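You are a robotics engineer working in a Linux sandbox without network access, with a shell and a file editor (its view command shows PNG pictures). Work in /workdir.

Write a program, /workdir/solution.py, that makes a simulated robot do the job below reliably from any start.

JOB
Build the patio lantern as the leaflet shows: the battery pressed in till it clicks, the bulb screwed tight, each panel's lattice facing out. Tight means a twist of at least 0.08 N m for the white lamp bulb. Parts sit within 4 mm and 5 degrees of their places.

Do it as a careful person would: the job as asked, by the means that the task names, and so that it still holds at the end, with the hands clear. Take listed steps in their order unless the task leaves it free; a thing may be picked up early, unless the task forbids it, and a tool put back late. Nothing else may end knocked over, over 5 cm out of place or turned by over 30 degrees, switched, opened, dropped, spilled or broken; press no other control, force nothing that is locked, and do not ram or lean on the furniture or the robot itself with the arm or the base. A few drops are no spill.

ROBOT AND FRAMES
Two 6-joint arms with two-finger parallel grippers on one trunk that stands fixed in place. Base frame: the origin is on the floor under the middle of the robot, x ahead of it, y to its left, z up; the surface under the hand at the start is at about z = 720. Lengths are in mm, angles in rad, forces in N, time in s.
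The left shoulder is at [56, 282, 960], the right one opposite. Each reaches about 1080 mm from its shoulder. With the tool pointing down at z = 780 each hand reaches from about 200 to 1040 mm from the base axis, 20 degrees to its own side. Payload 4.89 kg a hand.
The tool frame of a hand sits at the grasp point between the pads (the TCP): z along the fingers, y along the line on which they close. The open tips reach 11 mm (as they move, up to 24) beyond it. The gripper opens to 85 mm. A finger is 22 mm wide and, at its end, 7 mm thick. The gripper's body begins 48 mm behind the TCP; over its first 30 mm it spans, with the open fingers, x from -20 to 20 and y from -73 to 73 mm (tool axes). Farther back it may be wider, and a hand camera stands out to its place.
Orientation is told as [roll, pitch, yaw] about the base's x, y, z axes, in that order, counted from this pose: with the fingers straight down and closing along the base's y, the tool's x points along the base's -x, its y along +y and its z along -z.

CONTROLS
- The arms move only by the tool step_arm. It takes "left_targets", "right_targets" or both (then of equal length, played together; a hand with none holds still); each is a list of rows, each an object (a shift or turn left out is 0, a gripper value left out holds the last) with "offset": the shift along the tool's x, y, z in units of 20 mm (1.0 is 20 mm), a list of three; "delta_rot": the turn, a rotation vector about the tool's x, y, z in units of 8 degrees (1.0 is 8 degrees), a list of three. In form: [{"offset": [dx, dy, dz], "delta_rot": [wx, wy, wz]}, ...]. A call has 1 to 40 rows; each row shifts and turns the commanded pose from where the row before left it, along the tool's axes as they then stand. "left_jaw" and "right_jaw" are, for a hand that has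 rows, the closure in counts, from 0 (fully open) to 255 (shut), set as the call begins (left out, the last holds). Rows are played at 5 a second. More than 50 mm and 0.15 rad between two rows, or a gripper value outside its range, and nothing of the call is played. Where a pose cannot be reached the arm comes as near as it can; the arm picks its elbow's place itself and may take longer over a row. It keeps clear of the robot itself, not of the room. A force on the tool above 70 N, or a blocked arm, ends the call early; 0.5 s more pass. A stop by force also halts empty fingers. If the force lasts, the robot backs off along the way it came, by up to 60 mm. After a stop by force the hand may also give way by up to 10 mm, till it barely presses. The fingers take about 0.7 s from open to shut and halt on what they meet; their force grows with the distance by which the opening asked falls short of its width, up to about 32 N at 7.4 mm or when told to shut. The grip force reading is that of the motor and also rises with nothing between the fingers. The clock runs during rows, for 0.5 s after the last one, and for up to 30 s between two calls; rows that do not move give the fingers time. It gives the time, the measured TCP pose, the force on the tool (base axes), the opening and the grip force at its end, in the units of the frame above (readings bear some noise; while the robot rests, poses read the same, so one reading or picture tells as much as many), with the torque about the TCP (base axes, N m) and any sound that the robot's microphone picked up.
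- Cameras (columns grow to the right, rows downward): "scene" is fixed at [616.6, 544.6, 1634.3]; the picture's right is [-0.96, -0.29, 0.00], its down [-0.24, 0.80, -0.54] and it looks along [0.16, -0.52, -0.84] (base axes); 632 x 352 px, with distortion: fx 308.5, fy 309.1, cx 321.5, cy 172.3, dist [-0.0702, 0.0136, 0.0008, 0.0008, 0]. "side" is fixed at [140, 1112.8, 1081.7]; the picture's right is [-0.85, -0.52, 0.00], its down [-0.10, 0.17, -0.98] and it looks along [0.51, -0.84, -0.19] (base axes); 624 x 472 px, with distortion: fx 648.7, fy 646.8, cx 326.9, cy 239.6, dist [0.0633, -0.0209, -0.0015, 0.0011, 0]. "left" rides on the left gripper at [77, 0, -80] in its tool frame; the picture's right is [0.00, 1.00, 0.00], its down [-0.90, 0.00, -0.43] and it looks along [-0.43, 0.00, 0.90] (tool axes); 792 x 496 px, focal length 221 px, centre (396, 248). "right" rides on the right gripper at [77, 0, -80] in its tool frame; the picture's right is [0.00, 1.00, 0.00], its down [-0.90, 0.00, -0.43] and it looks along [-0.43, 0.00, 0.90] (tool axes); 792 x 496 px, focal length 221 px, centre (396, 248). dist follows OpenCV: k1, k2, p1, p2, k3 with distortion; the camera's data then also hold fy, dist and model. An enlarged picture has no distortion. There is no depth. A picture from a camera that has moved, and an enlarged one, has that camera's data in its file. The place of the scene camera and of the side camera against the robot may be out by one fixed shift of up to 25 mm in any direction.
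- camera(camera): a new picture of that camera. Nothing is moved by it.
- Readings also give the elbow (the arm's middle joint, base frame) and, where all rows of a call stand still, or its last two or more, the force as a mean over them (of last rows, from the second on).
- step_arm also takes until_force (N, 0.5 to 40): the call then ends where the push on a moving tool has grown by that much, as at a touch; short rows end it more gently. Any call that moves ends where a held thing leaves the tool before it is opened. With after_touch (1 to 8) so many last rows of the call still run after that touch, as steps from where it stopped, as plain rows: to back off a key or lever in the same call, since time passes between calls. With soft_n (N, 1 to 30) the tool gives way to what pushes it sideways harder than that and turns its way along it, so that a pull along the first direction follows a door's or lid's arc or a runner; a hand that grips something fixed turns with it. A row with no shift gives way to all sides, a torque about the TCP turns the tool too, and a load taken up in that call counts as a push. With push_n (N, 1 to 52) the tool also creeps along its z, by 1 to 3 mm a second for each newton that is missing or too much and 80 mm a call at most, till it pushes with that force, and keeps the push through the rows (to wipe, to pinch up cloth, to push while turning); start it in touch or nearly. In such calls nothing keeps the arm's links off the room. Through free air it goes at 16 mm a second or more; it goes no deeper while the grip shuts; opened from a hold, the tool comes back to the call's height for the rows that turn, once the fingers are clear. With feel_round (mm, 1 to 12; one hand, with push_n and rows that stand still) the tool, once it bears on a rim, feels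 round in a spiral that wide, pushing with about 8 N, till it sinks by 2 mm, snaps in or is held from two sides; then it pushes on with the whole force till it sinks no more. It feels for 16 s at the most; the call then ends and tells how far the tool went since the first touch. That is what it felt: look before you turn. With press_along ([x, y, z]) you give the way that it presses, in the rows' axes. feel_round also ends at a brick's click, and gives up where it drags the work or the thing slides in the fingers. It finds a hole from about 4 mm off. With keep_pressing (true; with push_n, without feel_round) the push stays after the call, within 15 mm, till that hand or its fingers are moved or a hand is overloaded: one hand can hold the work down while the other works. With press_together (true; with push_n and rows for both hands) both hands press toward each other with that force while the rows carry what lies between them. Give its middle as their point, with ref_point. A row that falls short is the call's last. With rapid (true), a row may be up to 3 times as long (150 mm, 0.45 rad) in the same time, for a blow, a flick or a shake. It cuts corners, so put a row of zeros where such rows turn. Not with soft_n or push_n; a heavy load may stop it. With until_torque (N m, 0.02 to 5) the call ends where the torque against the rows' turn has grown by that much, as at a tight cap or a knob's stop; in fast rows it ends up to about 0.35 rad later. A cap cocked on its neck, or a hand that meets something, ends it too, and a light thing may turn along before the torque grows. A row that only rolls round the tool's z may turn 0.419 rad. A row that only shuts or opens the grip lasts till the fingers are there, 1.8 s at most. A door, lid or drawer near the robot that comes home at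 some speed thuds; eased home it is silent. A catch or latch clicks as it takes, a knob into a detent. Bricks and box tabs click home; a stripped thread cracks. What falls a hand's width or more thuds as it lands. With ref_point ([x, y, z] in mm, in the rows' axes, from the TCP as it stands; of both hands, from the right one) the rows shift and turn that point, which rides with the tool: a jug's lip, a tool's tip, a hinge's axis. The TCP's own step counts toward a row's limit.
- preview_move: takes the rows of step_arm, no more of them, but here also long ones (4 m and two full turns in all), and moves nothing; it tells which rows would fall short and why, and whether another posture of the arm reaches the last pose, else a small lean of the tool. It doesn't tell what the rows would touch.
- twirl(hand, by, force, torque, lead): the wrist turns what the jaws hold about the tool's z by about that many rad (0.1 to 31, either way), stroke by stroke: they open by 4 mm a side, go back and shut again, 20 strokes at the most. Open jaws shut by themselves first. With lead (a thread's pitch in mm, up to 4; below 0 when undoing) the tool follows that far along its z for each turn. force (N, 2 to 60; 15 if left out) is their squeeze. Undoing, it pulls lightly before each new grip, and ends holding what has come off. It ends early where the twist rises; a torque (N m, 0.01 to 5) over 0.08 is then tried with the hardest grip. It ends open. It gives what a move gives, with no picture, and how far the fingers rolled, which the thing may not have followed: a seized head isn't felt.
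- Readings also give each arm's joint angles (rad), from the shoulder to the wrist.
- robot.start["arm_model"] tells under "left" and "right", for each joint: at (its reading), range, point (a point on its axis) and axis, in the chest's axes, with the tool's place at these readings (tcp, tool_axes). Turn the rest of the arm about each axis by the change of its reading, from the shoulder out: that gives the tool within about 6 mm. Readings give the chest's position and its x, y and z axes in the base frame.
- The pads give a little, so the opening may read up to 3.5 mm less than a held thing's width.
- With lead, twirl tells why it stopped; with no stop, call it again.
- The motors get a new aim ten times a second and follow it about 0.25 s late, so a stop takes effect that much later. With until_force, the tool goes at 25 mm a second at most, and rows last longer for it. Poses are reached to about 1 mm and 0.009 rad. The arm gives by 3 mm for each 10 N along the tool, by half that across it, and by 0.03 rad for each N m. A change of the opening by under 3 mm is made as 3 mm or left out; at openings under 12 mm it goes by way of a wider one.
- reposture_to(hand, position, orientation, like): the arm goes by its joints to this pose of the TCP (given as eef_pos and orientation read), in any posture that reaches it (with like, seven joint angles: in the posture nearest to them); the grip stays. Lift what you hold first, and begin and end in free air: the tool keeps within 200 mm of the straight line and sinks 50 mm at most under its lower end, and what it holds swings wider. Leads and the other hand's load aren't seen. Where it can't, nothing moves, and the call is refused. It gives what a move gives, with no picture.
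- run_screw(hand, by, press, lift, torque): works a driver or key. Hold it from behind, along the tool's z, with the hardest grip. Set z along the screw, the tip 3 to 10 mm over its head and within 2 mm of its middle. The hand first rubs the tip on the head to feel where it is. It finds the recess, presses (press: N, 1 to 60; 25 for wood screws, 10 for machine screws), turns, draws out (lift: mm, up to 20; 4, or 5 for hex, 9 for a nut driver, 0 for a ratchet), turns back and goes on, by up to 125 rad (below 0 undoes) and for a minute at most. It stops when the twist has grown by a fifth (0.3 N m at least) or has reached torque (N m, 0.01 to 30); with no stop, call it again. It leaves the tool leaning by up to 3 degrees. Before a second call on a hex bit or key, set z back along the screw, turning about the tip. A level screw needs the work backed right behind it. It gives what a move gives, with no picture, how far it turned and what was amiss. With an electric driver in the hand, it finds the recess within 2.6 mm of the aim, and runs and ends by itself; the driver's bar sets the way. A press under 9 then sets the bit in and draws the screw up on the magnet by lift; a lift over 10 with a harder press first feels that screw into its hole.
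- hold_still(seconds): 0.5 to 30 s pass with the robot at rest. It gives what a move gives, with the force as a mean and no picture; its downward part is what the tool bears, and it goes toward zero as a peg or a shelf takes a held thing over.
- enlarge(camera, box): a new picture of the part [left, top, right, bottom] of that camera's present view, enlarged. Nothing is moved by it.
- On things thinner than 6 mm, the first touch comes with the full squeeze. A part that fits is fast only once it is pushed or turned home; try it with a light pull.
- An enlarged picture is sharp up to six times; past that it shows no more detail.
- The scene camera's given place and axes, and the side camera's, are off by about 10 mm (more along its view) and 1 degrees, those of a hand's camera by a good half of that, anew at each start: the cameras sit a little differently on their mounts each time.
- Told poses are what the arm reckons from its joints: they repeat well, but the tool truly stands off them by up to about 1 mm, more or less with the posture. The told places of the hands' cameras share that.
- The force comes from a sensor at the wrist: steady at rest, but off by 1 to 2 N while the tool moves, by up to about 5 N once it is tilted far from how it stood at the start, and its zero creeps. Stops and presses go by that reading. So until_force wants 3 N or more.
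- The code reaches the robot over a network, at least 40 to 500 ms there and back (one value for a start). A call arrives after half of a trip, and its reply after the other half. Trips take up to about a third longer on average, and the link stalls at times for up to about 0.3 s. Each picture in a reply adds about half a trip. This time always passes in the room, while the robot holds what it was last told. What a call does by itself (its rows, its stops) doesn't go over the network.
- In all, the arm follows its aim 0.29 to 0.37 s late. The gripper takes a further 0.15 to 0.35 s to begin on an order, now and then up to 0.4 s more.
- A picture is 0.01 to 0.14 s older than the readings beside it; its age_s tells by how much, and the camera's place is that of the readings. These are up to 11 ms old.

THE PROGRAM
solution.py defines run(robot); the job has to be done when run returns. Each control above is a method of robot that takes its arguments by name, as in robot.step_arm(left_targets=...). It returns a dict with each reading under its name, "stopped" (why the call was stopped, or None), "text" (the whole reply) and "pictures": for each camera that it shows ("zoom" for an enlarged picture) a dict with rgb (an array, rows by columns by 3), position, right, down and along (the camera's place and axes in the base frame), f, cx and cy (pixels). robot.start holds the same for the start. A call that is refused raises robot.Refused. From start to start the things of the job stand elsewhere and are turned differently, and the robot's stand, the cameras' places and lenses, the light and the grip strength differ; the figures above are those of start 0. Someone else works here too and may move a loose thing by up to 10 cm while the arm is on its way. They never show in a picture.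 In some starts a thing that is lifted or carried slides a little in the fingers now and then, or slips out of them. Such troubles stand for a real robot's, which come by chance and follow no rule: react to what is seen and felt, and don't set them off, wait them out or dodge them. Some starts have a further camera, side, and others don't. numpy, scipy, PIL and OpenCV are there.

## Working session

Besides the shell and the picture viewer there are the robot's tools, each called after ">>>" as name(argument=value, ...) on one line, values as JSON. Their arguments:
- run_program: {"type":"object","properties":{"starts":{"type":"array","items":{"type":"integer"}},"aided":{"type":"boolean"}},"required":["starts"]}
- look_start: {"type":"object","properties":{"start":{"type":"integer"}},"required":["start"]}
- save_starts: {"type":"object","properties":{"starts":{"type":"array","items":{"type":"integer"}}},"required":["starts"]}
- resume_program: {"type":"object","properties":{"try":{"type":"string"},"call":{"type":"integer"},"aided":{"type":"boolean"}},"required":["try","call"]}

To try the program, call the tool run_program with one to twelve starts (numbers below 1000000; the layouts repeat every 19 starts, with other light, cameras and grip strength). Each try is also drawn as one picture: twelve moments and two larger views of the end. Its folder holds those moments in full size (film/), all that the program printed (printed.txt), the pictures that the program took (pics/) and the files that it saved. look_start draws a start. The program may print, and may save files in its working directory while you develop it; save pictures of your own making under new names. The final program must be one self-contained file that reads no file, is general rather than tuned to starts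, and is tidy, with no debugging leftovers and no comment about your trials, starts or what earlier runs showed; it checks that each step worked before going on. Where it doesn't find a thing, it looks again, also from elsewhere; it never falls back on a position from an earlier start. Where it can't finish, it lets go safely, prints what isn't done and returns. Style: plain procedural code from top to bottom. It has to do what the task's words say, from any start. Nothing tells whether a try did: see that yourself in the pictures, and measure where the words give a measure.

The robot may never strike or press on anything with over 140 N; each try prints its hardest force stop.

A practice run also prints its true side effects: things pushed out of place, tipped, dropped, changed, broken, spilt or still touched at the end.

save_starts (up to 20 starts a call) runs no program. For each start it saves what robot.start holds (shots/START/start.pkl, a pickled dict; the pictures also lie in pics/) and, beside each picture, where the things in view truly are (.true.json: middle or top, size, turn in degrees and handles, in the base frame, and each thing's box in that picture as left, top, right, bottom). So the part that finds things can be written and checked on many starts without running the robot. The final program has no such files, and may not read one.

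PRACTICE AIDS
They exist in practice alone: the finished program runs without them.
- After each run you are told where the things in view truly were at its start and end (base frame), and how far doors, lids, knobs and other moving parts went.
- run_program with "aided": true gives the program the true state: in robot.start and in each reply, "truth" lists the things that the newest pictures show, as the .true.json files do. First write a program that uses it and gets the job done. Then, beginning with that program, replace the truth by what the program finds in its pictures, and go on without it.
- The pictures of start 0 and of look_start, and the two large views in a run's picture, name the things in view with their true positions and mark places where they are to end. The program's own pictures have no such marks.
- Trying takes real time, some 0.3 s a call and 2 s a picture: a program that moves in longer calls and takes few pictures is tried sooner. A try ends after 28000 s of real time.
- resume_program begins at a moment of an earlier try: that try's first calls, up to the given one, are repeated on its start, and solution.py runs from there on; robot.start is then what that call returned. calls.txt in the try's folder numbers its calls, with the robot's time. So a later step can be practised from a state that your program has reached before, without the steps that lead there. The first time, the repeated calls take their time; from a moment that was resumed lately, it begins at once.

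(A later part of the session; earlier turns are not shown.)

```bash
cd /workdir && ls && cat build.sh && cat dev/drops.txt && wc -l src/*.py && ls -d */ && df -h . | tail -1
```

```text
build.sh
dev
pics
runs
shots
solution.py
src
start0
tmp
#!/bin/sh
# dev build (with logging) or final build: ./build.sh [final]
cd /workdir
cat src/p1_model.py src/p2_motion.py src/p3_vision.py src/p3b_looking.py src/p4_steps.py > solution.py
[ "$1" = final ] || cat dev/log.py >> solution.py
[ "$1" = drops ] && cat dev/drops.txt dev/drop.py >> solution.py
python3 -c "import ast;ast.parse(open('solution.py').read())"

_DROPS={13:{'panel':[35,45,35,45]},14:{'panel':[45,30,60,40]},15:{'panel':[60,40,45,50]},16:{'panel':[50,60,30,40]},17:{'panel':[100,0,90,0]},18:{'panel':[.5,0,.3,0]},7:{'panel':[0,.6,0,1]},
0:{'battery':[0,50],'bulb':[50,0,50],'post':[40,60,100,.5],'roof':[60]},19+1:{'battery':[100,0,.5],'bulb':[0,50],'post':[60,45,0,1],'roof':[.4]},19+2:{'battery':[0,1],'bulb':[0,100],'post':[50,.4,80,0],'roof':[1]},
19+3:{'bulb':[0,1],'post':[70,50,.7,35]},19+4:{'battery':[.5],'bulb':[.5],'post':[100,0,60,60]}}
  348 src/p1_model.py
  182 src/p2_motion.py
  279 src/p3_vision.py
  404 src/p3b_looking.py
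  662 src/p4_steps.py
 1875 total
dev/
pics/
runs/
shots/
src/
start0/
tmp/
/dev/vda        252G  8.4G   73G  11% /
```

```bash
cd /workdir && cat src/p4_steps.py | sed -n 1,420p
```

```text
# ---------------------------------------------------------------- taking and leaving things

def make_grip(pose, width, cost, spare=24, back=UP):
    """A way to hold a thing, in its own frame.

    The open hand comes from the direction 'back' to the pose 'entry', shuts, goes to the pose 'shut', and then
    has the thing at 'pose'. The three differ only where the hand has to tip the thing up.
    """
    return SimpleNamespace(pose=pose, entry=pose, shut=pose, back=back, width=width, cost=cost, opening=min(width + spare, 84))


def by_the_tips(at, yaw, lean, width):
    """The tool pose whose finger tips, shut on that width, reach down to a point."""
    return pointing(np.add(at, (0, 0, 11 * abs(np.sin(np.radians(lean))))), yaw, lean) @ frame((0, 0, -tip_reach(width)))


def top_grips(kind):
    """Ways to take an upright thing from above."""
    if kind == 'base':
        return [make_grip(by_the_tips((0, 12, 30.5), yaw, lean, 40), 40, abs(lean), 18)
                for yaw in range(0, 360, 15) for lean in (0, 8, 16, 24)]
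    height, width, yaws, leans = {
        'battery': (44, 22, (0, 180), (0, 10, -10)),
        'bulb': (59, 36, range(0, 360, 30), (0,)),
        'post': (146, 20, QUARTERS, (0, 10, -10, 20, -20, 30, -30)),
        'panel': (134, 4.3, (0, 180), (0, 8, -8, 16, -16, 24, -24)),
        'roof': (58, 24, QUARTERS, (0, 10, -10, 20, -20))}[kind]
    return [make_grip(pointing((0, 0, height), yaw, lean), width, abs(lean)) for yaw in yaws for lean in leans]


def side_grips(thing, leans, turns):
    """Ways to take a lying thing from above; without a turn, a positive lean points the fingers toward its foot."""
    axes, half = thing.pose[:3, :3], np.array(SOLIDS[thing.kind][0][1])
    axis = axes[:, 2] if abs(axes[2, 2]) < 0.95 else axes[:, 1]
    deepest = min(15, half @ abs(nearest_axis(thing, UP) @ axes) - 2.5)
    grips = []
    for turn, lean, along, sink in grid(turns, leans, (0, 28, 55, -28) if thing.kind == 'post' else (0,), (deepest, 3)):
        yaw = np.degrees(np.arctan2(axis[1], axis[0])) + 180 + turn
        across = frame(z=yaw)[:3, 1]
        closing = across if thing.kind == 'bulb' else nearest_axis(thing, across)
        width = 2 * half[np.argmax(abs(closing @ axes))]
        slope = np.degrees(np.arcsin(axis[2])) * np.cos(np.radians(turn))
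        tool = squared(frame(middle_of(thing) + along * axis, y=slope, z=yaw), across, closing) @ by_the_tips(-sink * UP, 0, lean, width)
        cost = abs(lean - leans[0]) + 40 * (width > 65) + 0.2 * abs(along) + 2 * (deepest - sink)
        if width < 76:
            grips.append(make_grip(inv(thing.pose) @ tool, width, cost, back=axes[2]))
    return grips


def face_grips(panel):
    """Ways to take a fallen panel by its faces, at an edge of its upper half that stands free."""
    half, grips = np.array(SOLIDS['panel'][0][1]), []
    for slant, aside, yaw in grid(steps(90, 22.5), (0, 30, -30), (0, 180)):
        sideways, _, back = frame(y=slant)[:3, :3].T
        to_edge = min((half[k] - aside * sideways[k] * np.sign(back[k])) / max(abs(back[k]), 1e-6) for k in (0, 2))
        pose = frame(centre_of('panel') + aside * sideways + to_edge * back, y=slant) @ pointing((0, 0, 4), yaw)
        length = ((pose[:3, 3] - outline('panel')) @ back).max()
        for skew, spare in ((0, 24), (0, 10), (15, 24), (28, 24)):
            grip = make_grip(pose, 4.3, 0.1 * abs(slant) + 0.1 * abs(aside) + 0.5 * skew + 0.5 * (24 - spare), spare, back)
            grip.entry = pose @ frame((0, 0, 14), x=skew * np.sign((panel.pose @ pose)[2, 1])) @ frame((0, 0, -14))
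            grip.shut = shifted(grip.entry, pose[:3, 3] - grip.entry[:3, 3] - length * (back + grip.entry[:3, 2]))
            if (panel.pose[2, :3] @ back > -0.1) and (not skew or abs(panel.pose[2, 1]) > 0.7):
                grips.append(grip)
    return grips


def approach(thing, grip, by):
    """The open hand's pose so far short of a grip."""
    return thing.pose @ shifted(grip.entry, by * grip.back)


def lifted(thing, tool, by):
    """The tool's pose drawn up the way that the thing comes off its place."""
    return shifted(tool, by * (thing.pose[:3, 2] if upright(thing) else UP))


def strain(hand, tools):
    """A cost that grows with a stretched arm, a far rolled wrist and a reach across to the other side."""
    joints = joints_for(hand, tools)
    across = np.maximum(-SIDE[hand] * tools[:, 1, 3], 0)
    return 60 * np.maximum(0.55 - joints[:, 2], 0) + 1.5 * joints[:, 5] ** 2 + 0.08 * across


def access(cell, hand, thing, grips):
    """The room that the open hand has at each of these grips, on the way there and on lifting."""
    least = np.zeros(len(grips))
    for opening in {grip.opening for grip in grips}:
        some = [i for i, grip in enumerate(grips) if grip.opening == opening]
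        tools = np.array([(approach(thing, grips[i], 0), approach(thing, grips[i], 50),
                           lifted(thing, thing.pose @ grips[i].shut, 50)) for i in some]).reshape(-1, 4, 4)
        gap = np.where(reachable(hand, tools), room(cell, hand, tools, opening, (thing,), other_arm=False), -100)
        own = (gaps(placed(tools[::3], HAND_BALLS[:, :3]), [thing]) - HAND_BALLS[:, 3]).min(1)
        least[some] = np.where(own > 0, gap.reshape(-1, 3).min(1), -100)
    return least


def landings(cell, hand, thing, grip, goal):
    """The cost of each of a goal's poses for a thing held like this; infinite where it cannot be done."""
    tools = goal.poses @ grip.pose
    ignore = (thing, goal.on)
    fine = room(cell, hand, tools, grip.opening, ignore, other_arm=False) > 6
    fine &= reachable(hand, tools) & reachable(hand, raised(tools, goal.hover + 10))
    return np.where(fine, goal.costs + strain(hand, raised(tools, goal.hover)), np.inf)


def plan_move(cell, thing, grips, goal):
    """The hand and grip with which a thing is best taken to a goal, or None."""
    picks, choices = [], []
    for hand in SIDE:
        for grip, gap in zip(grips, access(cell, hand, thing, grips)):
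            if gap > 4:
                above = lifted(thing, thing.pose @ grip.shut, 50)
                cost = grip.cost + strain(hand, above[None])[0] + max(20 - gap, 0) + 4 * (hand != cell.hand)
                picks.append((cost, hand, grip, above))
    for cost, hand, grip, above in sorted(picks, key=lambda pick: pick[0]):
        if len(choices) < 60 and len(goal.poses):
            costs = cost + landings(cell, hand, thing, grip, goal)
            choices += [(costs[i], hand, grip, above, goal.poses[i]) for i in np.argsort(costs)[:3] if costs[i] < np.inf]
    for _, hand, grip, above, target in sorted(choices, key=lambda choice: choice[0])[:30]:
        end = raised(target @ grip.pose, goal.hover)
        if route(cell, hand, above, end, grip.width, load_of(thing.kind, grip.pose), (thing,), False):
            return hand, grip
    return None


def reach_for(cell, hand, thing, grip):
    """Brings the open hand up to a thing, looking till the thing is seen to lie right in front of it."""
    take_hand(cell, hand)
    travel(cell, hand, approach(thing, grip, 50), grip.opening)
    if thing.kind == 'panel' and thing.on is None and abs(thing.pose[2, :3] @ grip.back) < 0.8:
        return  # from the side, a panel shows too little of itself
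    for _ in range(3):
        expected = thing.pose
        look_at(cell, hand, thing)
        go(cell, hand, approach(thing, grip, 35))
        if apart(expected, thing.pose)[0] < 2:
            return
    raise Setback(f'the {thing.kind} does not keep still')


def close_on(cell, hand, thing, grip):
    set_jaws(cell, hand, 0)
    for _ in range(3):
        if apart(tool_pose(cell, hand), thing.pose @ grip.shut)[0] > 10:
            glide(cell, hand, thing.pose @ grip.shut, 4, rest=2)
    if abs(opening_of(cell, hand) - grip.width + 0.5) > 2.5:
        thing.on = 'lost'
        raise Setback(f'the fingers missed the {thing.kind}')
    thing.on, thing.width = hand, opening_of(cell, hand)
    thing.grip = grip.pose @ inv(thing.pose @ grip.shut) @ tool_pose(cell, hand)
    take_reading(cell, cell.reading)


def pick_up(cell, hand, thing, grip):
    reach_for(cell, hand, thing, grip)
    glide(cell, hand, approach(thing, grip, 0), 5, until_force=8)
    if apart(tool_pose(cell, hand), approach(thing, grip, 0))[0] > 3:
        glide(cell, hand, approach(thing, grip, 35), 8)
        thing.on = 'lost'
        raise Setback(f'the fingers met something on the way to the {thing.kind}')
    close_on(cell, hand, thing, grip)
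    go(cell, hand, lifted(thing, cell.aim[hand], 50), 10)


def carry(cell, hand, thing, goal):
    """Takes a held thing to just above the best of a goal's poses and returns that one's index."""
    grip = make_grip(thing.grip, opening_of(cell, hand), 0)
    costs = landings(cell, hand, thing, grip, goal)
    for i in np.argsort(costs)[:8]:
        end = raised(goal.poses[i] @ thing.grip, goal.hover)
        if np.isfinite(costs[i]) and route(cell, hand, tool_pose(cell, hand), end, grip.width, load_of(thing.kind, thing.grip)):
            travel(cell, hand, end)
            return i
    raise Setback(f'there is no clear way for the {thing.kind}')


def let_go(cell, hand, on=None):
    """Opens the hand and draws it up clear of what it held."""
    thing = held_by(cell, hand)
    if thing:
        thing.on = on
    set_jaws(cell, hand, min(opening_of(cell, hand) + 22, 85))
    go(cell, hand, raised(tool_pose(cell, hand), 45), 12)


def free_spots(cell, thing, radius):
    """Places on the table with room for a thing of that radius, and what speaks against each."""
    x, y = np.meshgrid(np.arange(460, 900, 30.0), np.arange(-540, 541, 30.0))
    spots = np.c_[x.ravel(), y.ravel(), np.full(x.size, TABLE + 5)]
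    gap = gaps(spots, [other for other in cell.things if other is not thing] + cell.reserved) - radius
    edge = inside_table(cell, spots) - radius
    costs = 0.25 * np.maximum(100 - gap, 0) + 0.25 * np.maximum(60 - edge, 0) + 0.02 * norm(spots - thing.pose[:3, 3], axis=1)
    costs += 0.05 * np.maximum(norm(spots[:, :2], axis=1) - 700, 0)
    order = [i for i in np.argsort(costs) if gap[i] > 25 and edge[i] > 15][:120]
    return spots[order] - (0, 0, 5), costs[order]


def footprint(thing):
    return {'roof': 118, 'post': 80, 'panel': 88}.get(thing.kind, 38)


def table_goal(cell, thing, attitude, radius):
    """The free places on the table for a thing in that attitude, turned any way."""
    spots, costs = free_spots(cell, thing, radius)
    turns = np.array([frame(z=yaw) @ attitude for yaw in range(0, 360, 30)])
    poses = shifted(np.tile(turns, (len(spots), 1, 1)), np.repeat(spots, len(turns), 0))
    return SimpleNamespace(poses=poses, costs=np.repeat(costs, len(turns)), hover=25, on=None)


def set_down(cell, hand, thing, goal):
    target = goal.poses[carry(cell, hand, thing, goal)]
    look_at_load(cell, hand, thing)
    go(cell, hand, raised(target, 8) @ thing.grip, 6)
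    if glide(cell, hand, raised(target, -15) @ thing.grip, 1.5, until_force=4):
        raise Setback(f'the {thing.kind} did not meet the table')
    rested = shifted(target, (*(thing.pose[:2, 3] - target[:2, 3]), 0))
    let_go(cell, hand)
    relocate(cell, thing, rested)
    look_at(cell, hand, thing)


def transfer(cell, thing, grips, goal):
    """Moves a thing to a place on the table or in its holder, and tells whether there was a way to do it."""
    plan = plan_move(cell, thing, grips, goal)
    if plan:
        pick_up(cell, plan[0], thing, plan[1])
        (stow if goal.on else set_down)(cell, plan[0], thing, goal)
    return bool(plan)


def stand_up(cell, thing):
    """Stands a lying thing on its foot, first laying it down elsewhere if that can't be done from where it is."""
    for _ in range(3):
        grips = side_grips(thing, (30, 22), (0,))
        if thing.pose[2, 2] > -0.95 and transfer(cell, thing, grips, table_goal(cell, thing, frame(), 35)):
            return
        attitude = attitude_of(thing) if abs(thing.pose[2, 2]) < 0.7 else RESTING[thing.kind][0][0]
        goal = table_goal(cell, thing, attitude, footprint(thing))
        handy = side_grips(SimpleNamespace(kind=thing.kind, pose=attitude), (30,), (0,))[0]
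        tools = goal.poses @ handy.pose
        fine = [reachable(hand, tools, 0.2) & (room(cell, hand, tools, handy.opening, (thing,), other_arm=False) > 15) for hand in SIDE]
        goal.costs = np.where(np.any(fine, 0), goal.costs, np.inf)
        if not transfer(cell, thing, side_grips(thing, (0, 12, -12, 24, -24, 36, -36, -48), QUARTERS), goal):
            break
    raise Setback(f'the {thing.kind} could not be stood up')


def holder_goal(cell, thing):
    holder = the(cell, thing.kind + ' holder')
    slots = [slot @ frame(z=turn) for slot in SLOTS[thing.kind] for turn in (0, 180)]
    return seat_goal(thing.kind, holder, free_seats(cell, thing, holder, slots))


def stow(cell, hand, thing, goal):
    """Stands a held post or panel in its holder."""
    seat = insert(cell, hand, thing, goal)
    let_go(cell, hand, goal.on)
    thing.pose = goal.on.pose @ seat


def slides(cell, panel):
    """Where a fallen panel can be slid in a straight line, best first, each pose with whether it juts out there."""
    others, middle = besides(cell, panel), middle_of(panel)
    rim, flat = placed(panel.pose, outline('panel')), abs(panel.pose[2, 1]) > 0.997
    reaches, footing = np.arange(12, 520, 4.0)[:, None], circle(18, 0, count=12)[:, :3]
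    found = []
    for bearing in range(0, 360, 15):
        ways = reaches * frame(z=bearing)[:3, 0]
        clear = np.minimum.accumulate(gaps(rim + ways[:, None] + 6 * UP, others).min(1) > 2)
        under = heights(cell, (middle + footing + ways[:, None]).reshape(-1, 3), others).reshape(len(ways), -1)
        borne = np.minimum.accumulate((abs(under - middle[2]) < 6).all(1))
        if flat and 0 < borne.sum() < clear.sum():
            found.append((reaches[borne][-1, 0], shifted(panel.pose, ways[borne][-1]), True))
        for way in ways[clear][7::5]:
            pose = shifted(attitude_of(panel), (middle + way) * (1, 1, 0) + TABLE * UP)
            points = placed(pose, outline('panel'))
            gap = min(gaps(points, others).min(), inside_table(cell, points).min() + 20)
            blocked = gaps(points - reaches[::5, None] * (1, 0, 0), others).min() < 10
            if gap > 20:
                found.append((600 + 0.4 * norm(way) + 0.2 * pose[0, 3] - min(gap, 70) + 200 * blocked, pose, False))
    return [entry[1:] for entry in sorted(found, key=lambda entry: entry[0])]


def plan_slide(cell, panel, end):
    """The hand, and its first and last pose, for sliding a panel to a pose under the finger tips; or None."""
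    start, way = middle_of(panel), placed(end, centre_of('panel')[None])[0] - middle_of(panel)
    choices = []
    for hand in SIDE:
        for yaw in range(0, 360, 30):
            first = by_the_tips(start + 2 * UP, yaw, 0, 56)
            tools = np.vstack([raised(line(first, shifted(first, way * (1, 1, 0)), 20), 8), raised(first, 60)[None]])
            gap = room(cell, hand, tools, 56, (panel,), other_arm=False).min()
            if gap > 5 and reachable(hand, tools).all():
                crooked = 40 * abs(first[:3, 1] @ panel.pose[:3, 1]) + 5 * abs(first[:3, 1] @ way) / norm(way)
                choices.append((strain(hand, tools).max() + max(25 - gap, 0) + crooked, hand, first, shifted(first, way * (1, 1, 0))))
    return min(choices, key=lambda choice: choice[0])[1:] if choices else None


def slide(cell, panel, hand, first, last, end):
    """Slides a lying panel along under the tips of the spread fingers."""
    take_hand(cell, hand)
    travel(cell, hand, raised(first, 60), 56)
    look_at(cell, hand, panel)
    go(cell, hand, raised(first, 15), 10)
    panel.on = 'lost'
    if glide(cell, hand, raised(first, -8), 2, until_force=4) or abs(tool_pose(cell, hand)[2, 3] - first[2, 3]) > 7:
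        raise Setback('the fingers did not land on the panel')
    play(cell, hand, [STILL] * 3, push_n=7)
    glide(cell, hand, shifted(cell.aim[hand], last[:3, 3] - first[:3, 3]), 6, push_n=7)
    panel.pose = end
    go(cell, hand, raised(cell.aim[hand], 70), 12)
    panel.on = None
    look_at(cell, hand, panel, 30, 21)


def either_way_up(cell, panel, pose):
    """Notes a panel at a pose, or upended, so that it can be taken to its holder; tells whether it can."""
    panel.pose = pose
    for panel.pose in (pose, upended(panel)):
        if plan_move(cell, panel, face_grips(panel), holder_goal(cell, panel)):
            return True
    panel.pose = pose
    return False


def recover_panel(cell, panel):
    """Gets a fallen panel back into its holder, sliding it till an edge juts out that can be taken by its faces."""
    for _ in range(4):
        start = panel.pose
        if either_way_up(cell, panel, start):
            transfer(cell, panel, face_grips(panel), holder_goal(cell, panel))
            return
        for end, juts in slides(cell, panel) if abs(start[2, 1]) > 0.75 else []:
            plan = plan_slide(cell, panel, end)
            promising = plan and (not juts or either_way_up(cell, panel, end))
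            panel.pose = start
            if promising:
                slide(cell, panel, *plan, end)
                break
        else:
            break
    raise Setback('the panel cannot be got hold of')


# ---------------------------------------------------------------- the base

def workable(cell, site, spare):
    """Whether the hands get at every seat of a base that stands at this pose."""
    for kind in ('panel', 'post', 'roof', 'bulb', 'battery'):
        grips = np.array([grip.pose for grip in top_grips(kind) if grip.cost <= 20])
        seats = site @ np.array(SEATS[kind])[:, None] @ np.array([frame(z=turn) for turn in TURNS[kind]])
        tools = seats[:, :, None] @ grips
        sources = [thing for thing in all_of(cell, kind) if thing.on is not None]
        fine = np.zeros((len(seats), max(len(sources), 1)), bool)
        for hand in SIDE:
            ends = [reachable(hand, raised(tools, rise).reshape(-1, 4, 4), spare) for rise in (0, DEPTH[kind] + 22)]
            places = (ends[0] & ends[1]).reshape(tools.shape[:3]).any(1)
            picks = np.array([reachable(hand, lifted(thing, thing.pose @ grips, 50), 0.02) for thing in sources]
                             or [np.ones(len(grips), bool)])
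            fine |= (places[:, None] & picks).any(-1)
        if not fine.all():
            return False
    return True


def fixtures(cell):
    return [thing for thing in cell.things if thing.kind in ('post holder', 'panel holder', 'leaflet')]


def well_placed(cell, site, spare, gap):
    """Whether a base at this pose stands on the table, with that much room round it and every seat in reach."""
    rim = placed(site, outline('base'))
    return gaps(rim, fixtures(cell)).min() > gap and workable(cell, site, spare) and inside_table(cell, rim).min() > gap - 28


def choose_site(cell, base):
    """The nearest good pose to which the base can be slid."""
    fixed, rim = fixtures(cell), outline('base')[:64]
    ranked = []
    for dx in np.arange(-300, 61, 15.0):
        for dy in np.arange(-180, 181, 15.0):
            for turn in (0, 12, -12, 24, -24):
                site = shifted(base.pose @ frame(z=turn), (dx, dy, 0))
                crowding = gaps(placed(site, rim), [the(cell, 'roof')]).min() < 25
                ranked.append((np.hypot(dx, dy) + 2 * abs(turn) + 60 * crowding, site))
    for _, site in sorted(ranked, key=lambda entry: entry[0]):
        if not all(well_placed(cell, site @ frame(z=turn), 0.14, 42) for turn in (0, 6, -6)):
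            continue
        if gaps(placed(line(base.pose, site, 15), rim), fixed).min() > min(8, gaps(placed(base.pose, rim), fixed).min() - 2):
            return site
    raise Setback('there is no place for the base from which the lantern can be built')


def drag_base(cell, base, site):
    """Slides the base over the table by its lamp holder."""
    way = line(base.pose, site, 15)
    choices = []
    for hand in SIDE:
        for grip in top_grips('base'):
            tools = np.vstack([way @ grip.pose, raised(way[[0, -1]] @ grip.pose, 50)])
            if reachable(hand, tools).all() and np.ptp(joints_for(hand, tools)[:, 5]) < 3:
                gap = room(cell, hand, tools, grip.opening, (base,), other_arm=False).min()
                pull = abs(tools[0, :3, 1] @ (site - base.pose)[:3, 3]) / max(apart(site, base.pose)[0], 1)
                if gap > 8:
                    choices.append((grip.cost + strain(hand, tools).max() + max(25 - gap, 0) - 15 * pull, hand, grip))
    if not choices:
        raise Setback('the base cannot be taken hold of')
    _, hand, grip = min(choices, key=lambda choice: choice[0])
    reach_for(cell, hand, base, grip)
    go(cell, hand, raised(base.pose @ grip.pose, 8), 8)
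    glide(cell, hand, raised(base.pose @ grip.pose, -8), 2, until_force=5)
    if abs(tool_pose(cell, hand)[2, 3] - (base.pose @ grip.pose)[2, 3] + 3) > 4:
        raise Setback('the fingers met something on the way to the base')
    go(cell, hand, base.pose @ grip.pose, 4)
    close_on(cell, hand, base, grip)
    glide(cell, hand, raised(site @ base.grip, 1), 10)
    let_go(cell, hand)
    relocate(cell, base, frame((*base.pose[:2, 3], TABLE), z=heading(base.pose)))
    look_at(cell, hand, base, 18, 24)
```

```bash
cd /workdir && sed -n 420,670p src/p4_steps.py
```

```text
    look_at(cell, hand, base, 18, 24)


def place_base(cell):
    """Brings the base to where the lantern can be built, after clearing its way."""
    base = the(cell, 'base')
    site = choose_site(cell, base)
    way = line(base.pose, site, 30)
    cell.reserved = [SimpleNamespace(kind='base', pose=pose) for pose in way]
    for kind in ('roof', 'battery', 'bulb'):
        thing = the(cell, kind)
        if thing.on is None and gaps(placed(thing.pose, outline(kind)), cell.reserved[1:]).min() < min(
                35, gaps(placed(thing.pose, outline(kind)), [base]).min() - 2):
            if not upright(thing):
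                stand_up(cell, thing)
            elif not transfer(cell, thing, top_grips(kind), table_goal(cell, thing, attitude_of(thing), footprint(thing))):
                raise Setback(f'the {kind} cannot be moved out of the way')
    cell.reserved = []
    for _ in range(5):
        drag_base(cell, base, line(base.pose, site, 10)[:12][-1])
        if well_placed(cell, base.pose, 0.06, 28):
            return
        site = choose_site(cell, base)
    raise Setback('the base did not come along all the way')


# ---------------------------------------------------------------- fitting the parts

def seat_goal(kind, host, seats):
    poses = np.array([host.pose @ seat @ frame(z=turn) for seat in seats for turn in TURNS[kind]])
    return SimpleNamespace(poses=poses, costs=np.zeros(len(poses)), hover=depth_in(host, kind) + 22, on=host)


def depth_in(host, kind):
    """How far above its seat a part first meets what it goes into."""
    return DEPTH[kind] if host.kind == 'base' else 2 * centre_of(host.kind)[2] - SLOTS[kind][0][2, 3]


def line_up(cell, hand, thing, host, seat):
    """Holds a part square and close over its seat, going by the pictures."""
    for _ in range(5):
        look_at_load(cell, hand, thing, host)
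        wanted = raised(host.pose @ seat, depth_in(host, thing.kind) + 7)
        distance, angle = apart(thing.pose, wanted)
        if not glide(cell, hand, wanted @ inv(thing.pose) @ cell.aim[hand], 5, rest=1, until_force=5):
            go(cell, hand, raised(tool_pose(cell, hand), 15), 5)
        elif distance < 1.5 and angle < 0.8:
            return
    raise Setback(f'the {thing.kind} could not be lined up')


def standing_proud(thing, host, seat):
    """How far a part still has to go down."""
    return thing.pose[2, 3] - (host.pose @ seat)[2, 3]


def lower_in(cell, hand, thing, host, seat):
    """Lowers a part into its seat, feeling round if it lands on the rim, and tells whether it went in."""
    entry, short = depth_in(host, thing.kind), {'battery': 8, 'bulb': 6}.get(thing.kind, 1.5)
    glide(cell, hand, raised(cell.aim[hand], -min(18, entry + 7)), 2, until_force=4)
    if standing_proud(thing, host, seat) > entry - 3 and thing.kind != 'panel':
        play(cell, hand, [STILL] * 2, push_n=8, feel_round=4)
    if short < standing_proud(thing, host, seat) < entry - 3:
        glide(cell, hand, raised(cell.aim[hand], -3 - standing_proud(thing, host, seat)), 5, until_force=8)
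    if standing_proud(thing, host, seat) > short:
        look_at_load(cell, hand, thing, host)
    proud = standing_proud(thing, host, seat)
    if proud < short + 1 or (thing.kind == 'panel' and proud < entry / 2):
        return True
    go(cell, hand, raised(tool_pose(cell, hand), entry + 10 - proud), 5)
    return False


def insert(cell, hand, thing, goal):
    """Takes a held part to the best of a goal's seats and lowers it in; returns that seat."""
    host = goal.on
    if thing.kind == 'bulb':
        goal.costs = 30 * abs(joints_for(hand, goal.poses @ thing.grip)[:, 5] - 1.2 * SIDE[hand])
    seat = inv(host.pose) @ goal.poses[carry(cell, hand, thing, goal)]
    post_watcher(cell, host, goal.hover)
    for _ in range(3):
        line_up(cell, hand, thing, host, seat)
        if lower_in(cell, hand, thing, host, seat):
            return seat
    raise Setback(f'the {thing.kind} does not go in')


def press_battery(cell, hand):
    for force in (22, 32, 42):
        play(cell, hand, [STILL] * 4, push_n=force)
        if 'heard' in cell.reading['text']:
            return
    raise Setback('the battery did not click')


def screw_bulb(cell, hand):
    play(cell, hand, [{'delta_rot': [0, 0, 1.5]}] * 10, push_n=6, until_torque=0.15)
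    held_by(cell, hand).on = None
    for _ in range(3):
        reply = take_reading(cell, cell.robot.twirl(hand=hand, by=25, lead=1.75, torque=0.15))
        rebase(cell, hand)
        if 'rose to the torque' in reply['text']:
            return
    raise Setback('the bulb did not come tight')


def confirm(cell, hand, thing, seat):
    """Sees that a part which was let go sits in its seat."""
    base = the(cell, 'base')
    thing.pose = base.pose @ seat
    doubt, rises = (0.4, 0.4, 2, 0.4, 0.4, 1), grid([0], [0], np.arange(-2, 16))
    merit = look_with_both(cell, hand, thing, base, thing.pose, doubt, [frame()], rises)[0]
    if merit < FAIR or not take_as_fitted(cell, thing):
        thing.on = 'lost'
        raise Setback(f'the {thing.kind} does not sit right')


def take_as_fitted(cell, thing):
    """Notes a part as fitted if it sits fast in one of its seats, and tells whether it does."""
    base = the(cell, 'base')
    for seat in free_seats(cell, thing, base, SEATS[thing.kind]) if thing.fast else []:
        for turn in range(0, 360, 3) if thing.kind == 'bulb' else TURNS[thing.kind]:
            pose = base.pose @ seat @ frame(z=turn)
            distance, angle = apart(thing.pose, pose)
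            if distance < 4 and abs(thing.pose[2, 3] - pose[2, 3]) < 3 and angle < 4:
                thing.on, thing.pose = base, pose
                return True
    return False


def install(cell, kind):
    """Takes the next part of a kind from wherever it is and fits it, the far seats first."""
    base = the(cell, 'base')
    thing = min((thing for thing in all_of(cell, kind) if thing.on is not base),
                key=lambda thing: (thing.on != cell.hand, thing.tries // 4, thing.on not in (None, 'lost'), abs(thing.pose[1, 3])))
    thing.tries += 1
    if thing.on == 'lost':
        find(cell, [thing])
        if take_as_fitted(cell, thing):
            return
    seats = [max(free_seats(cell, thing, base, SEATS[kind]), key=lambda seat: (base.pose @ seat)[0, 3])]
    if thing.on != cell.hand or not can_land(cell, thing, seat_goal(kind, base, seats)):
        put_away(cell)
        plan = upright(thing) and plan_move(cell, thing, top_grips(kind), seat_goal(kind, base, seats))
        if not plan and kind != 'roof':
            (recover_panel if kind == 'panel' else stand_up)(cell, thing)
            plan = plan_move(cell, thing, top_grips(kind), seat_goal(kind, base, seats))
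        if not plan:
            raise Setback(f'no hand can take the {kind} to its seat')
        pick_up(cell, plan[0], thing, plan[1])
    hand = cell.hand
    seat = insert(cell, hand, thing, seat_goal(kind, base, seats))
    if kind == 'battery':
        press_battery(cell, hand)
    elif kind == 'bulb':
        screw_bulb(cell, hand)
    thing.fast = True
    let_go(cell, hand)
    confirm(cell, hand, thing, seat)


def can_land(cell, thing, goal):
    """Whether a held part is held from above so that it can go straight to a goal."""
    grip = make_grip(thing.grip, thing.width, 0)
    return thing.grip[2, 2] < -0.8 and np.isfinite(landings(cell, cell.hand, thing, grip, goal)).any()


# ---------------------------------------------------------------- the job

def put_away(cell):
    """Empties the working hand: a post or panel goes back into its holder if it can, anything else onto the table."""
    hand, thing = cell.hand, held_by(cell, cell.hand)
    if thing:
        grip = make_grip(thing.grip, thing.width, 0)
        attitudes = (frame(), attitude_of(thing))[thing.kind == 'panel':]
        goals = [holder_goal(cell, thing)] if thing.kind in SLOTS else []
        goals += [table_goal(cell, thing, attitude, footprint(thing)) for attitude in attitudes]
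        for goal in goals:
            if len(goal.poses) and np.isfinite(landings(cell, hand, thing, grip, goal)).any():
                (stow if goal.on else set_down)(cell, hand, thing, goal)
                return
        raise Setback(f'there is no place to put the {thing.kind} down')


def get_clear(cell):
    """Draws the working hand up out of whatever it was at."""
    hand = cell.hand
    rebase(cell, hand)
    if not held_by(cell, hand) and cell.shut[hand]:
        set_jaws(cell, hand, min(opening_of(cell, hand) + 20, 85))
    follow(cell, hand, thinned(ascent(hand, cell.aim[hand], cell.aim[hand][2, 3] + 30)), rest=1)


def forget(cell):
    """Has everything that rests on the table looked for afresh."""
    for thing in cell.things:
        if thing.on is None:
            thing.on = 'lost'


def undone(cell):
    """The parts that are not yet fitted, in the leaflet's order."""
    return [thing.kind for kind in SEATS for thing in all_of(cell, kind) if thing.on is not the(cell, 'base')]


def set_up(robot):
    cell = SimpleNamespace(robot=robot, reading=robot.start, things=[], reserved=[], hand='left', watcher=None, aim={},
                           shut={hand: False for hand in SIDE}, table=np.array([[0, 0, -1000.0]]), wood={},
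                           calibrated=set(), mount_error={hand: np.eye(4) for hand in SIDE})
    for hand in SIDE:
        rebase(cell, hand)
    for kind in ('base', 'leaflet', 'panel holder', 'post holder', 'roof', 'battery', 'bulb'):
        add_thing(cell, kind, frame(), 'lost')
    for kind, slots in SLOTS.items():
        for slot in slots:
            add_thing(cell, kind, slot @ LEAN[kind], the(cell, kind + ' holder'))
    return cell


def run(robot):
    cell = set_up(robot)
    setbacks = 0
    while undone(cell) and setbacks < 10:
        try:
            if setbacks:
                get_clear(cell)
            if setbacks in (3, 6, 9):
                forget(cell)
            survey(cell)
            if 'bulb' in undone(cell) and not well_placed(cell, the(cell, 'base').pose, 0.06, 28):
                put_away(cell)
                place_base(cell)
            install(cell, undone(cell)[0])
            setbacks = 0
        except (Setback, robot.Refused) as trouble:
            print(f'Setback: {trouble}.')
            setbacks += 1
    for step in (get_clear, survey, put_away, lambda cell: park(cell, 'left'), lambda cell: park(cell, 'right')):
        try:
            step(cell)
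        except (Setback, robot.Refused) as trouble:
            print(f'Setback: {trouble}.')
    print(f'Not fitted: {", ".join(undone(cell))}.' if undone(cell) else 'The lantern is built.')
```

```bash
cd /workdir && cat src/p1_model.py
```

```text
"""Builds the patio lantern: base, battery, bulb, four posts, four panels, roof.

Lengths are in mm and poses are 4 x 4 matrices in the robot's base frame. A part's own frame has its
origin in the middle of its foot and z pointing up, as the part stands in the finished lantern.
"""
from types import SimpleNamespace

import cv2
import numpy as np
from numpy.linalg import inv, norm
from scipy.optimize import least_squares
from scipy.spatial import ConvexHull
from scipy.spatial.transform import Rotation


class Setback(Exception):
    """A step did not work out and has to be tried afresh."""


# ---------------------------------------------------------------- poses

def frame(at=(0, 0, 0), x=0.0, y=0.0, z=0.0):
    """The pose at a point, turned about x, then y, then z by so many degrees."""
    pose = np.eye(4)
    pose[:3, :3] = Rotation.from_euler('xyz', [x, y, z], degrees=True).as_matrix()
    pose[:3, 3] = at
    return pose


def pointing(at, yaw=0.0, lean=0.0):
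    """A tool pose with the fingers down; a positive lean lowers the camera's side."""
    return frame(at, y=180 - lean, z=yaw)


def screw(change):
    """The pose made of a shift and a rotation vector."""
    pose = np.eye(4)
    pose[:3, :3] = cv2.Rodrigues(np.array(change[3:6], float))[0]
    pose[:3, 3] = change[:3]
    return pose


def shifted(pose, by):
    pose = pose.copy()
    pose[..., :3, 3] += by
    return pose


def raised(pose, by):
    return shifted(pose, (0, 0, by))


def placed(pose, points):
    """Points given in a pose's frame, seen from outside it."""
    return points @ np.swapaxes(pose[..., :3, :3], -1, -2) + pose[..., None, :3, 3]


def apart(a, b):
    """Distance and angle in degrees between two poses."""
    return norm(a[:3, 3] - b[:3, 3]), np.degrees(Rotation.from_matrix(a[:3, :3].T @ b[:3, :3]).magnitude())


def heading(pose):
    return np.degrees(np.arctan2(pose[1, 0], pose[0, 0]))


def line(start, end, step):
    """Poses on the straight way from one pose to another, both included."""
    turn = Rotation.from_matrix(start[:3, :3].T @ end[:3, :3]).as_rotvec()
    way = end[:3, 3] - start[:3, 3]
    count = max(1, int(np.ceil(max(norm(way) / step, norm(turn) / 0.1))))
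    return np.array([shifted(start @ screw(np.r_[0, 0, 0, turn * t]), way * t) for t in np.linspace(0, 1, count + 1)])


# ---------------------------------------------------------------- the kit

TABLE = 720.0
UP = np.array([0, 0, 1.0])
QUARTERS = (0, 90, 180, 270)

# Each kind of thing as boxes: middle, half size.
SOLIDS = {
    'base': [((0, 0, 6), (82, 82, 6)), ((0, 0, 21), (78, 78, 9)), ((0, 12, 33), (14, 14, 3)), ((0, 12, 41), (4, 4, 6))],
    'battery': [((0, 0, 18), (29.7, 10.6, 17.7))],
    'bulb': [((0, 0, 37), (18, 18, 37))],
    'post': [((0, 0, 78), (10, 10, 78))],
    'panel': [((0, 0, 69.5), (51.5, 2.15, 69.5))],
    'roof': [((0, 0, 6), (76, 76, 6)), ((0, 0, 14), (82.7, 82.7, 2)), ((0, 0, 21), (42, 42, 4)), ((0, 0, 40), (11.7, 11.7, 16))],
    'post holder': [((0, 0, 17.5), (34.6, 125, 17.5))],
    'panel holder': [((0, 0, 13.2), (66.2, 120.4, 13.2))],
    'leaflet': [((2, 0, 153), (2, 210, 153))],
}

# The slots of the holders, how the parts lean in them, and their seats on the base. A panel's lattice faces its -y.
SLOTS = {
    'post': [frame((0, y, 10)) for y in (-93, -31, 31, 93)],
    'panel': [frame((0, y, 8)) for y in (-90, -30, 30, 90)],
}
LEAN = {'post': frame(), 'panel': frame((0, -0.8, 0), x=3)}
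SEATS = {
    'battery': [frame((0, -32, 14))],
    'bulb': [frame((0, 12, 36))],
    'post': [frame(z=turn) @ frame((58, 58, 14)) for turn in QUARTERS],
    'panel': [frame(z=turn) @ frame((0, -58, 30)) for turn in QUARTERS],
    'roof': [frame((0, 0, 159))],
}
# How far above its seat a part first meets the lantern, and the turns about z that leave it the same.
DEPTH = {'battery': 16, 'bulb': 11, 'post': 16, 'panel': 140, 'roof': 10}
TURNS = {'battery': (0, 180), 'bulb': range(0, 360, 30), 'post': QUARTERS, 'panel': (0,), 'roof': QUARTERS}


def outline(kind):
    """Points along the edges of a thing's boxes."""
    points = []
    for middle, half in SOLIDS[kind]:
        ticks = [np.linspace(-1, 1, int(h / 9) + 2) for h in half]
        grid = np.stack(np.meshgrid(*ticks), -1).reshape(-1, 3)
        points.append(middle + grid[(abs(grid) == 1).sum(1) >= 2] * half)
    return np.vstack(points)


def add_thing(cell, kind, pose, on=None):
    thing = SimpleNamespace(kind=kind, pose=pose, on=on, number=len(cell.things), tries=0, fast=kind not in ('battery', 'bulb'))
    cell.things.append(thing)
    return thing


def all_of(cell, kind):
    return [thing for thing in cell.things if thing.kind == kind]


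def the(cell, kind):
    return all_of(cell, kind)[0]


def riders(cell, thing):
    return [other for other in cell.things if other.on is thing]


def relocate(cell, thing, pose):
    """Notes a thing's new pose; what stands in it goes along."""
    for rider in riders(cell, thing):
        rider.pose = pose @ inv(thing.pose) @ rider.pose
    thing.pose = pose


def besides(cell, thing):
    """All else that rests on the table."""
    return [other for other in cell.things if other is not thing and other.on not in ('lost', *SIDE)]


def free_seats(cell, thing, host, seats):
    taken = [other.pose for other in besides(cell, thing) if other.kind == thing.kind]
    return [seat for seat in seats if all(apart(host.pose @ seat, pose)[0] > 15 for pose in taken)]


def upright(thing):
    return thing.pose[2, 2] > 0.9


def centre_of(kind):
    return np.array(SOLIDS[kind][0][0], float)


def middle_of(thing):
    return placed(thing.pose, centre_of(thing.kind)[None])[0]


def upended(thing):
    """A thing's pose with top and foot changed round."""
    return thing.pose @ frame(2 * centre_of(thing.kind), y=180)


def squared(pose, own, wanted):
    """A pose turned the shortest way that makes one direction run along another."""
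    axis = np.cross(own, wanted)
    turn = axis / max(norm(axis), 1e-9) * np.arctan2(norm(axis), own @ wanted)
    return frame(pose[:3, 3]) @ screw(np.r_[0, 0, 0, turn]) @ frame(-pose[:3, 3]) @ pose


def nearest_axis(thing, direction):
    """Of a thing's six axis directions, the one nearest to a direction."""
    axes = np.vstack([thing.pose[:3, :3].T, -thing.pose[:3, :3].T])
    return axes[np.argmax(axes @ direction)]


def attitude_of(thing):
    """A thing's pose when laid flat on its lowest side, counted from the point on the ground under its middle."""
    pose = squared(thing.pose, nearest_axis(thing, UP), UP)
    middle = placed(pose, centre_of(thing.kind)[None])[0]
    return shifted(pose, (-middle[0], -middle[1], -placed(pose, outline(thing.kind))[:, 2].min()))


def gaps(points, things):
    """Each point's distance from the nearest of these things."""
    nearest = np.full(points.shape[:-1], 1000.0)
    for thing in things:
        local = (points - thing.pose[:3, 3]) @ thing.pose[:3, :3]
        for middle, half in SOLIDS[thing.kind]:
            nearest = np.minimum(nearest, norm(np.maximum(abs(local - middle) - half, 0), axis=-1))
    return nearest


def free_run(solids, starts, ends):
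    """How much of each straight way, as a share, is covered before it runs into a box; a solid is a pose and boxes."""
    share = np.ones(len(starts))
    for pose, boxes in solids:
        start, way = (starts - pose[:3, 3]) @ pose[:3, :3], (ends - starts) @ pose[:3, :3] + 1e-9
        for middle, half in boxes:
            a, b = [(middle - start + side * (np.array(half) - 0.3)) / way for side in (-1, 1)]
            entry = np.maximum(np.minimum(a, b).max(1), 0)
            share = np.where(entry < np.maximum(a, b).min(1), np.minimum(share, entry), share)
    return share


def inside_table(cell, points):
    """How far each point lies inside the table's edge."""
    return -(points[..., :2] @ cell.table[:, :2].T + cell.table[:, 2]).max(-1)


def heights(cell, spots, things):
    """The height of the topmost surface at each spot."""
    floor = np.c_[spots[:, :2], np.zeros(len(spots))]
    tops = 1500 * (1 - free_run([(thing.pose, SOLIDS[thing.kind]) for thing in things], floor + 1500 * UP, floor))
    return np.maximum(tops, TABLE * (inside_table(cell, spots) > 0))


# ---------------------------------------------------------------- the arms

SIDE = {'left': 1.0, 'right': -1.0}
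OTHER = {'left': 'right', 'right': 'left'}
SHOULDER = np.array([60.0, 420.0, 960.0])
TRUNK = np.array([200.0, 480.0, 1080.0])
UPPER_ARM, FOREARM, WRIST_ASIDE, WRIST_AHEAD, TOOL_LENGTH = 425.0, 392.0, 134.0, 100.0, 242.0
JOINT_LOW = np.array([-2.9, -1.55, 0.25, -1.05, 0.35, -2.98])
JOINT_HIGH = np.array([2.9, 1.9, 2.65, 4.6, 2.8, 2.98])

# Balls (x, y, z, radius) round the gripper's body, its camera and the wrist, in the tool's frame.
HAND_BALLS = np.array([
    (0, 0, -68, 24), (0, 42, -88, 26), (0, -42, -88, 26), (0, 0, -108, 40), (0, 0, -150, 42), (0, 0, -195, 42),
    (0, 0, -242, 45), (0, 0, -275, 42), (50, 0, -110, 24), (82, 0, -91, 32)], float)


def turned(vectors, axis, angles):
    """Each vector turned about a coordinate axis by its own angle."""
    i, j = (axis + 1) % 3, (axis + 2) % 3
    result = vectors.copy()
    result[:, i] = np.cos(angles) * vectors[:, i] - np.sin(angles) * vectors[:, j]
    result[:, j] = np.sin(angles) * vectors[:, i] + np.cos(angles) * vectors[:, j]
    return result


def joints_for(hand, tools):
    """Joint angles for a stack of tool poses; NaN where the arm cannot get there."""
    mirror = np.array([1, SIDE[hand], 1])
    x, z = tools[:, :3, 0] * mirror, tools[:, :3, 2] * mirror
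    wrist = tools[:, :3, 3] * mirror - TOOL_LENGTH * z - SHOULDER
    with np.errstate(invalid='ignore'):
        out = np.sqrt(wrist[:, 0] ** 2 + wrist[:, 1] ** 2 - WRIST_ASIDE ** 2)
        swing = np.arctan2(wrist[:, 1], wrist[:, 0]) + np.arctan2(WRIST_ASIDE, out)
        x, z = turned(x, 2, -swing), turned(z, 2, -swing)
        bend, pitch = np.arccos(-z[:, 1]), np.arctan2(-z[:, 0], -z[:, 2])
        ahead, up = out - WRIST_AHEAD * np.cos(pitch), wrist[:, 2] + WRIST_AHEAD * np.sin(pitch)
        elbow = np.arccos((ahead ** 2 + up ** 2 - UPPER_ARM ** 2 - FOREARM ** 2) / (2 * UPPER_ARM * FOREARM))
    lift = np.arctan2(ahead, up) - np.arctan2(FOREARM * np.sin(elbow), UPPER_ARM + FOREARM * np.cos(elbow))
    x = turned(turned(x, 1, -pitch), 0, -bend)
    joints = np.c_[-swing, lift, elbow, lift + elbow - pitch, bend, np.arctan2(x[:, 2], -x[:, 0])]
    joints[np.isnan(elbow)] = np.nan
    return joints


def reachable(hand, tools, spare=0.0):
    """Which poses lie inside the joints' ranges, with that many rad to spare."""
    joints = joints_for(hand, tools)
    return np.all((joints > JOINT_LOW + spare) & (joints < JOINT_HIGH - spare), 1)


def arm_points(hand, joints):
    """Elbow, end of the forearm and the two wrist joints for a stack of joint angles."""
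    slope, pitch, none = joints[:, 1] + joints[:, 2], joints[:, 1] + joints[:, 2] - joints[:, 3], 0 * joints[:, 0]
    elbow = UPPER_ARM * np.c_[np.sin(joints[:, 1]), none, np.cos(joints[:, 1])]
    end = elbow + FOREARM * np.c_[np.sin(slope), none, np.cos(slope)]
    inner = end - (0, WRIST_ASIDE, 0)
    outer = inner + WRIST_AHEAD * np.c_[np.cos(pitch), none, -np.sin(pitch)]
    return [(turned(point, 2, -joints[:, 0]) + SHOULDER) * (1, SIDE[hand], 1) for point in (elbow, end, inner, outer)]


def tools_for(hand, joints):
    """Tool poses for a stack of joint angles."""
    axes = []
    for axis in ((-1.0, 0, 0), (0, -1.0, 0)):
        axis = turned(turned(np.tile(axis, (len(joints), 1)), 1, joints[:, 5]), 0, joints[:, 4])
        axis = turned(turned(axis, 1, joints[:, 1] + joints[:, 2] - joints[:, 3]), 2, -joints[:, 0])
        axes.append(axis * (1, SIDE[hand], 1))
    x, z = axes
    tools = np.tile(np.eye(4), (len(joints), 1, 1))
    tools[:, :3] = np.stack([x, np.cross(z, x), z, arm_points(hand, joints)[3] + TOOL_LENGTH * z], -1)
    return tools


def tip_reach(opening):
    """How far the finger tips reach beyond the TCP."""
    return 24.3 - 57 * (1 - np.sqrt(1 - (opening / 114 - 0.104) ** 2))


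def finger_balls(opening):
    tip, half = tip_reach(opening), opening / 2
    links = [(x, half + 3.5, tip - 3.5, 3.5) for x in (-7.5, 7.5)] + [(x, half + 5, tip - 15, 7) for x in (-5, 5)]
    links += [(0, half + 7, tip - 32, 13), (0, 0.6 * half + 26, tip - 68, 22)]
    return np.array([(x, side * y, z, radius) for x, y, z, radius in links for side in (1, -1)])


def arm_balls(hand, tools, opening):
    """Middles and radii of balls that cover the arm at each tool pose; the first ten are the fingers."""
    elbow, end, inner, outer = arm_points(hand, joints_for(hand, tools))
    links = [elbow + (end - elbow) * t for t in np.linspace(0, 1, 6)]
    links += [end + (inner - end) * t for t in (-0.2, 0.5, 1)] + [inner + (outer - inner) * t for t in (-0.25, 0.5)]
    own = np.vstack([finger_balls(opening), HAND_BALLS])
    middles = np.concatenate([placed(tools, own[:, :3]), np.stack(links, 1)], 1)
    return middles, np.r_[own[:, 3], 65, np.full(len(links) - 1, 46)]


def between_arms(hand, tools, other_tool):
    """The gap between the two arms for each pose of one hand."""
    middles, radii = arm_balls(hand, tools, 85)
    others, other_radii = arm_balls(OTHER[hand], other_tool[None], 85)
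    return (norm(middles[:, :, None] - others[0], axis=-1) - radii[:, None] - other_radii).min((1, 2))


def room(cell, hand, tools, opening, ignore=(), load=None, other_arm=True):
    """The least gap, at each tool pose, between the arm with its load and all else; negative out of reach."""
    least = np.full(len(tools), -100.0)
    fine = reachable(hand, tools, -0.03)
    if not fine.any():
        return least
    things = [thing for thing in cell.things if thing.on != hand and not any(thing is x for x in ignore)]
    middles, radii = arm_balls(hand, tools[fine], opening)
    gap = (gaps(middles, things) - radii).min(1)
    above = middles[..., 2] - radii - TABLE
    above[:, :10] *= 20  # the fingers may come much closer to the table than the rest
    gap = np.minimum(gap, np.maximum(above, -inside_table(cell, middles) - radii).min(1))
    gap = np.minimum(gap, (norm(np.maximum(abs(middles) - TRUNK, 0), axis=-1) - radii).min(1))
    if load is not None:
        gap = np.minimum(gap, gaps(placed(tools[fine], load), things).min(1))
    if other_arm:
        gap = np.minimum(gap, between_arms(hand, tools[fine], cell.aim[OTHER[hand]]) - 30)
    least[fine] = gap
    return least
```

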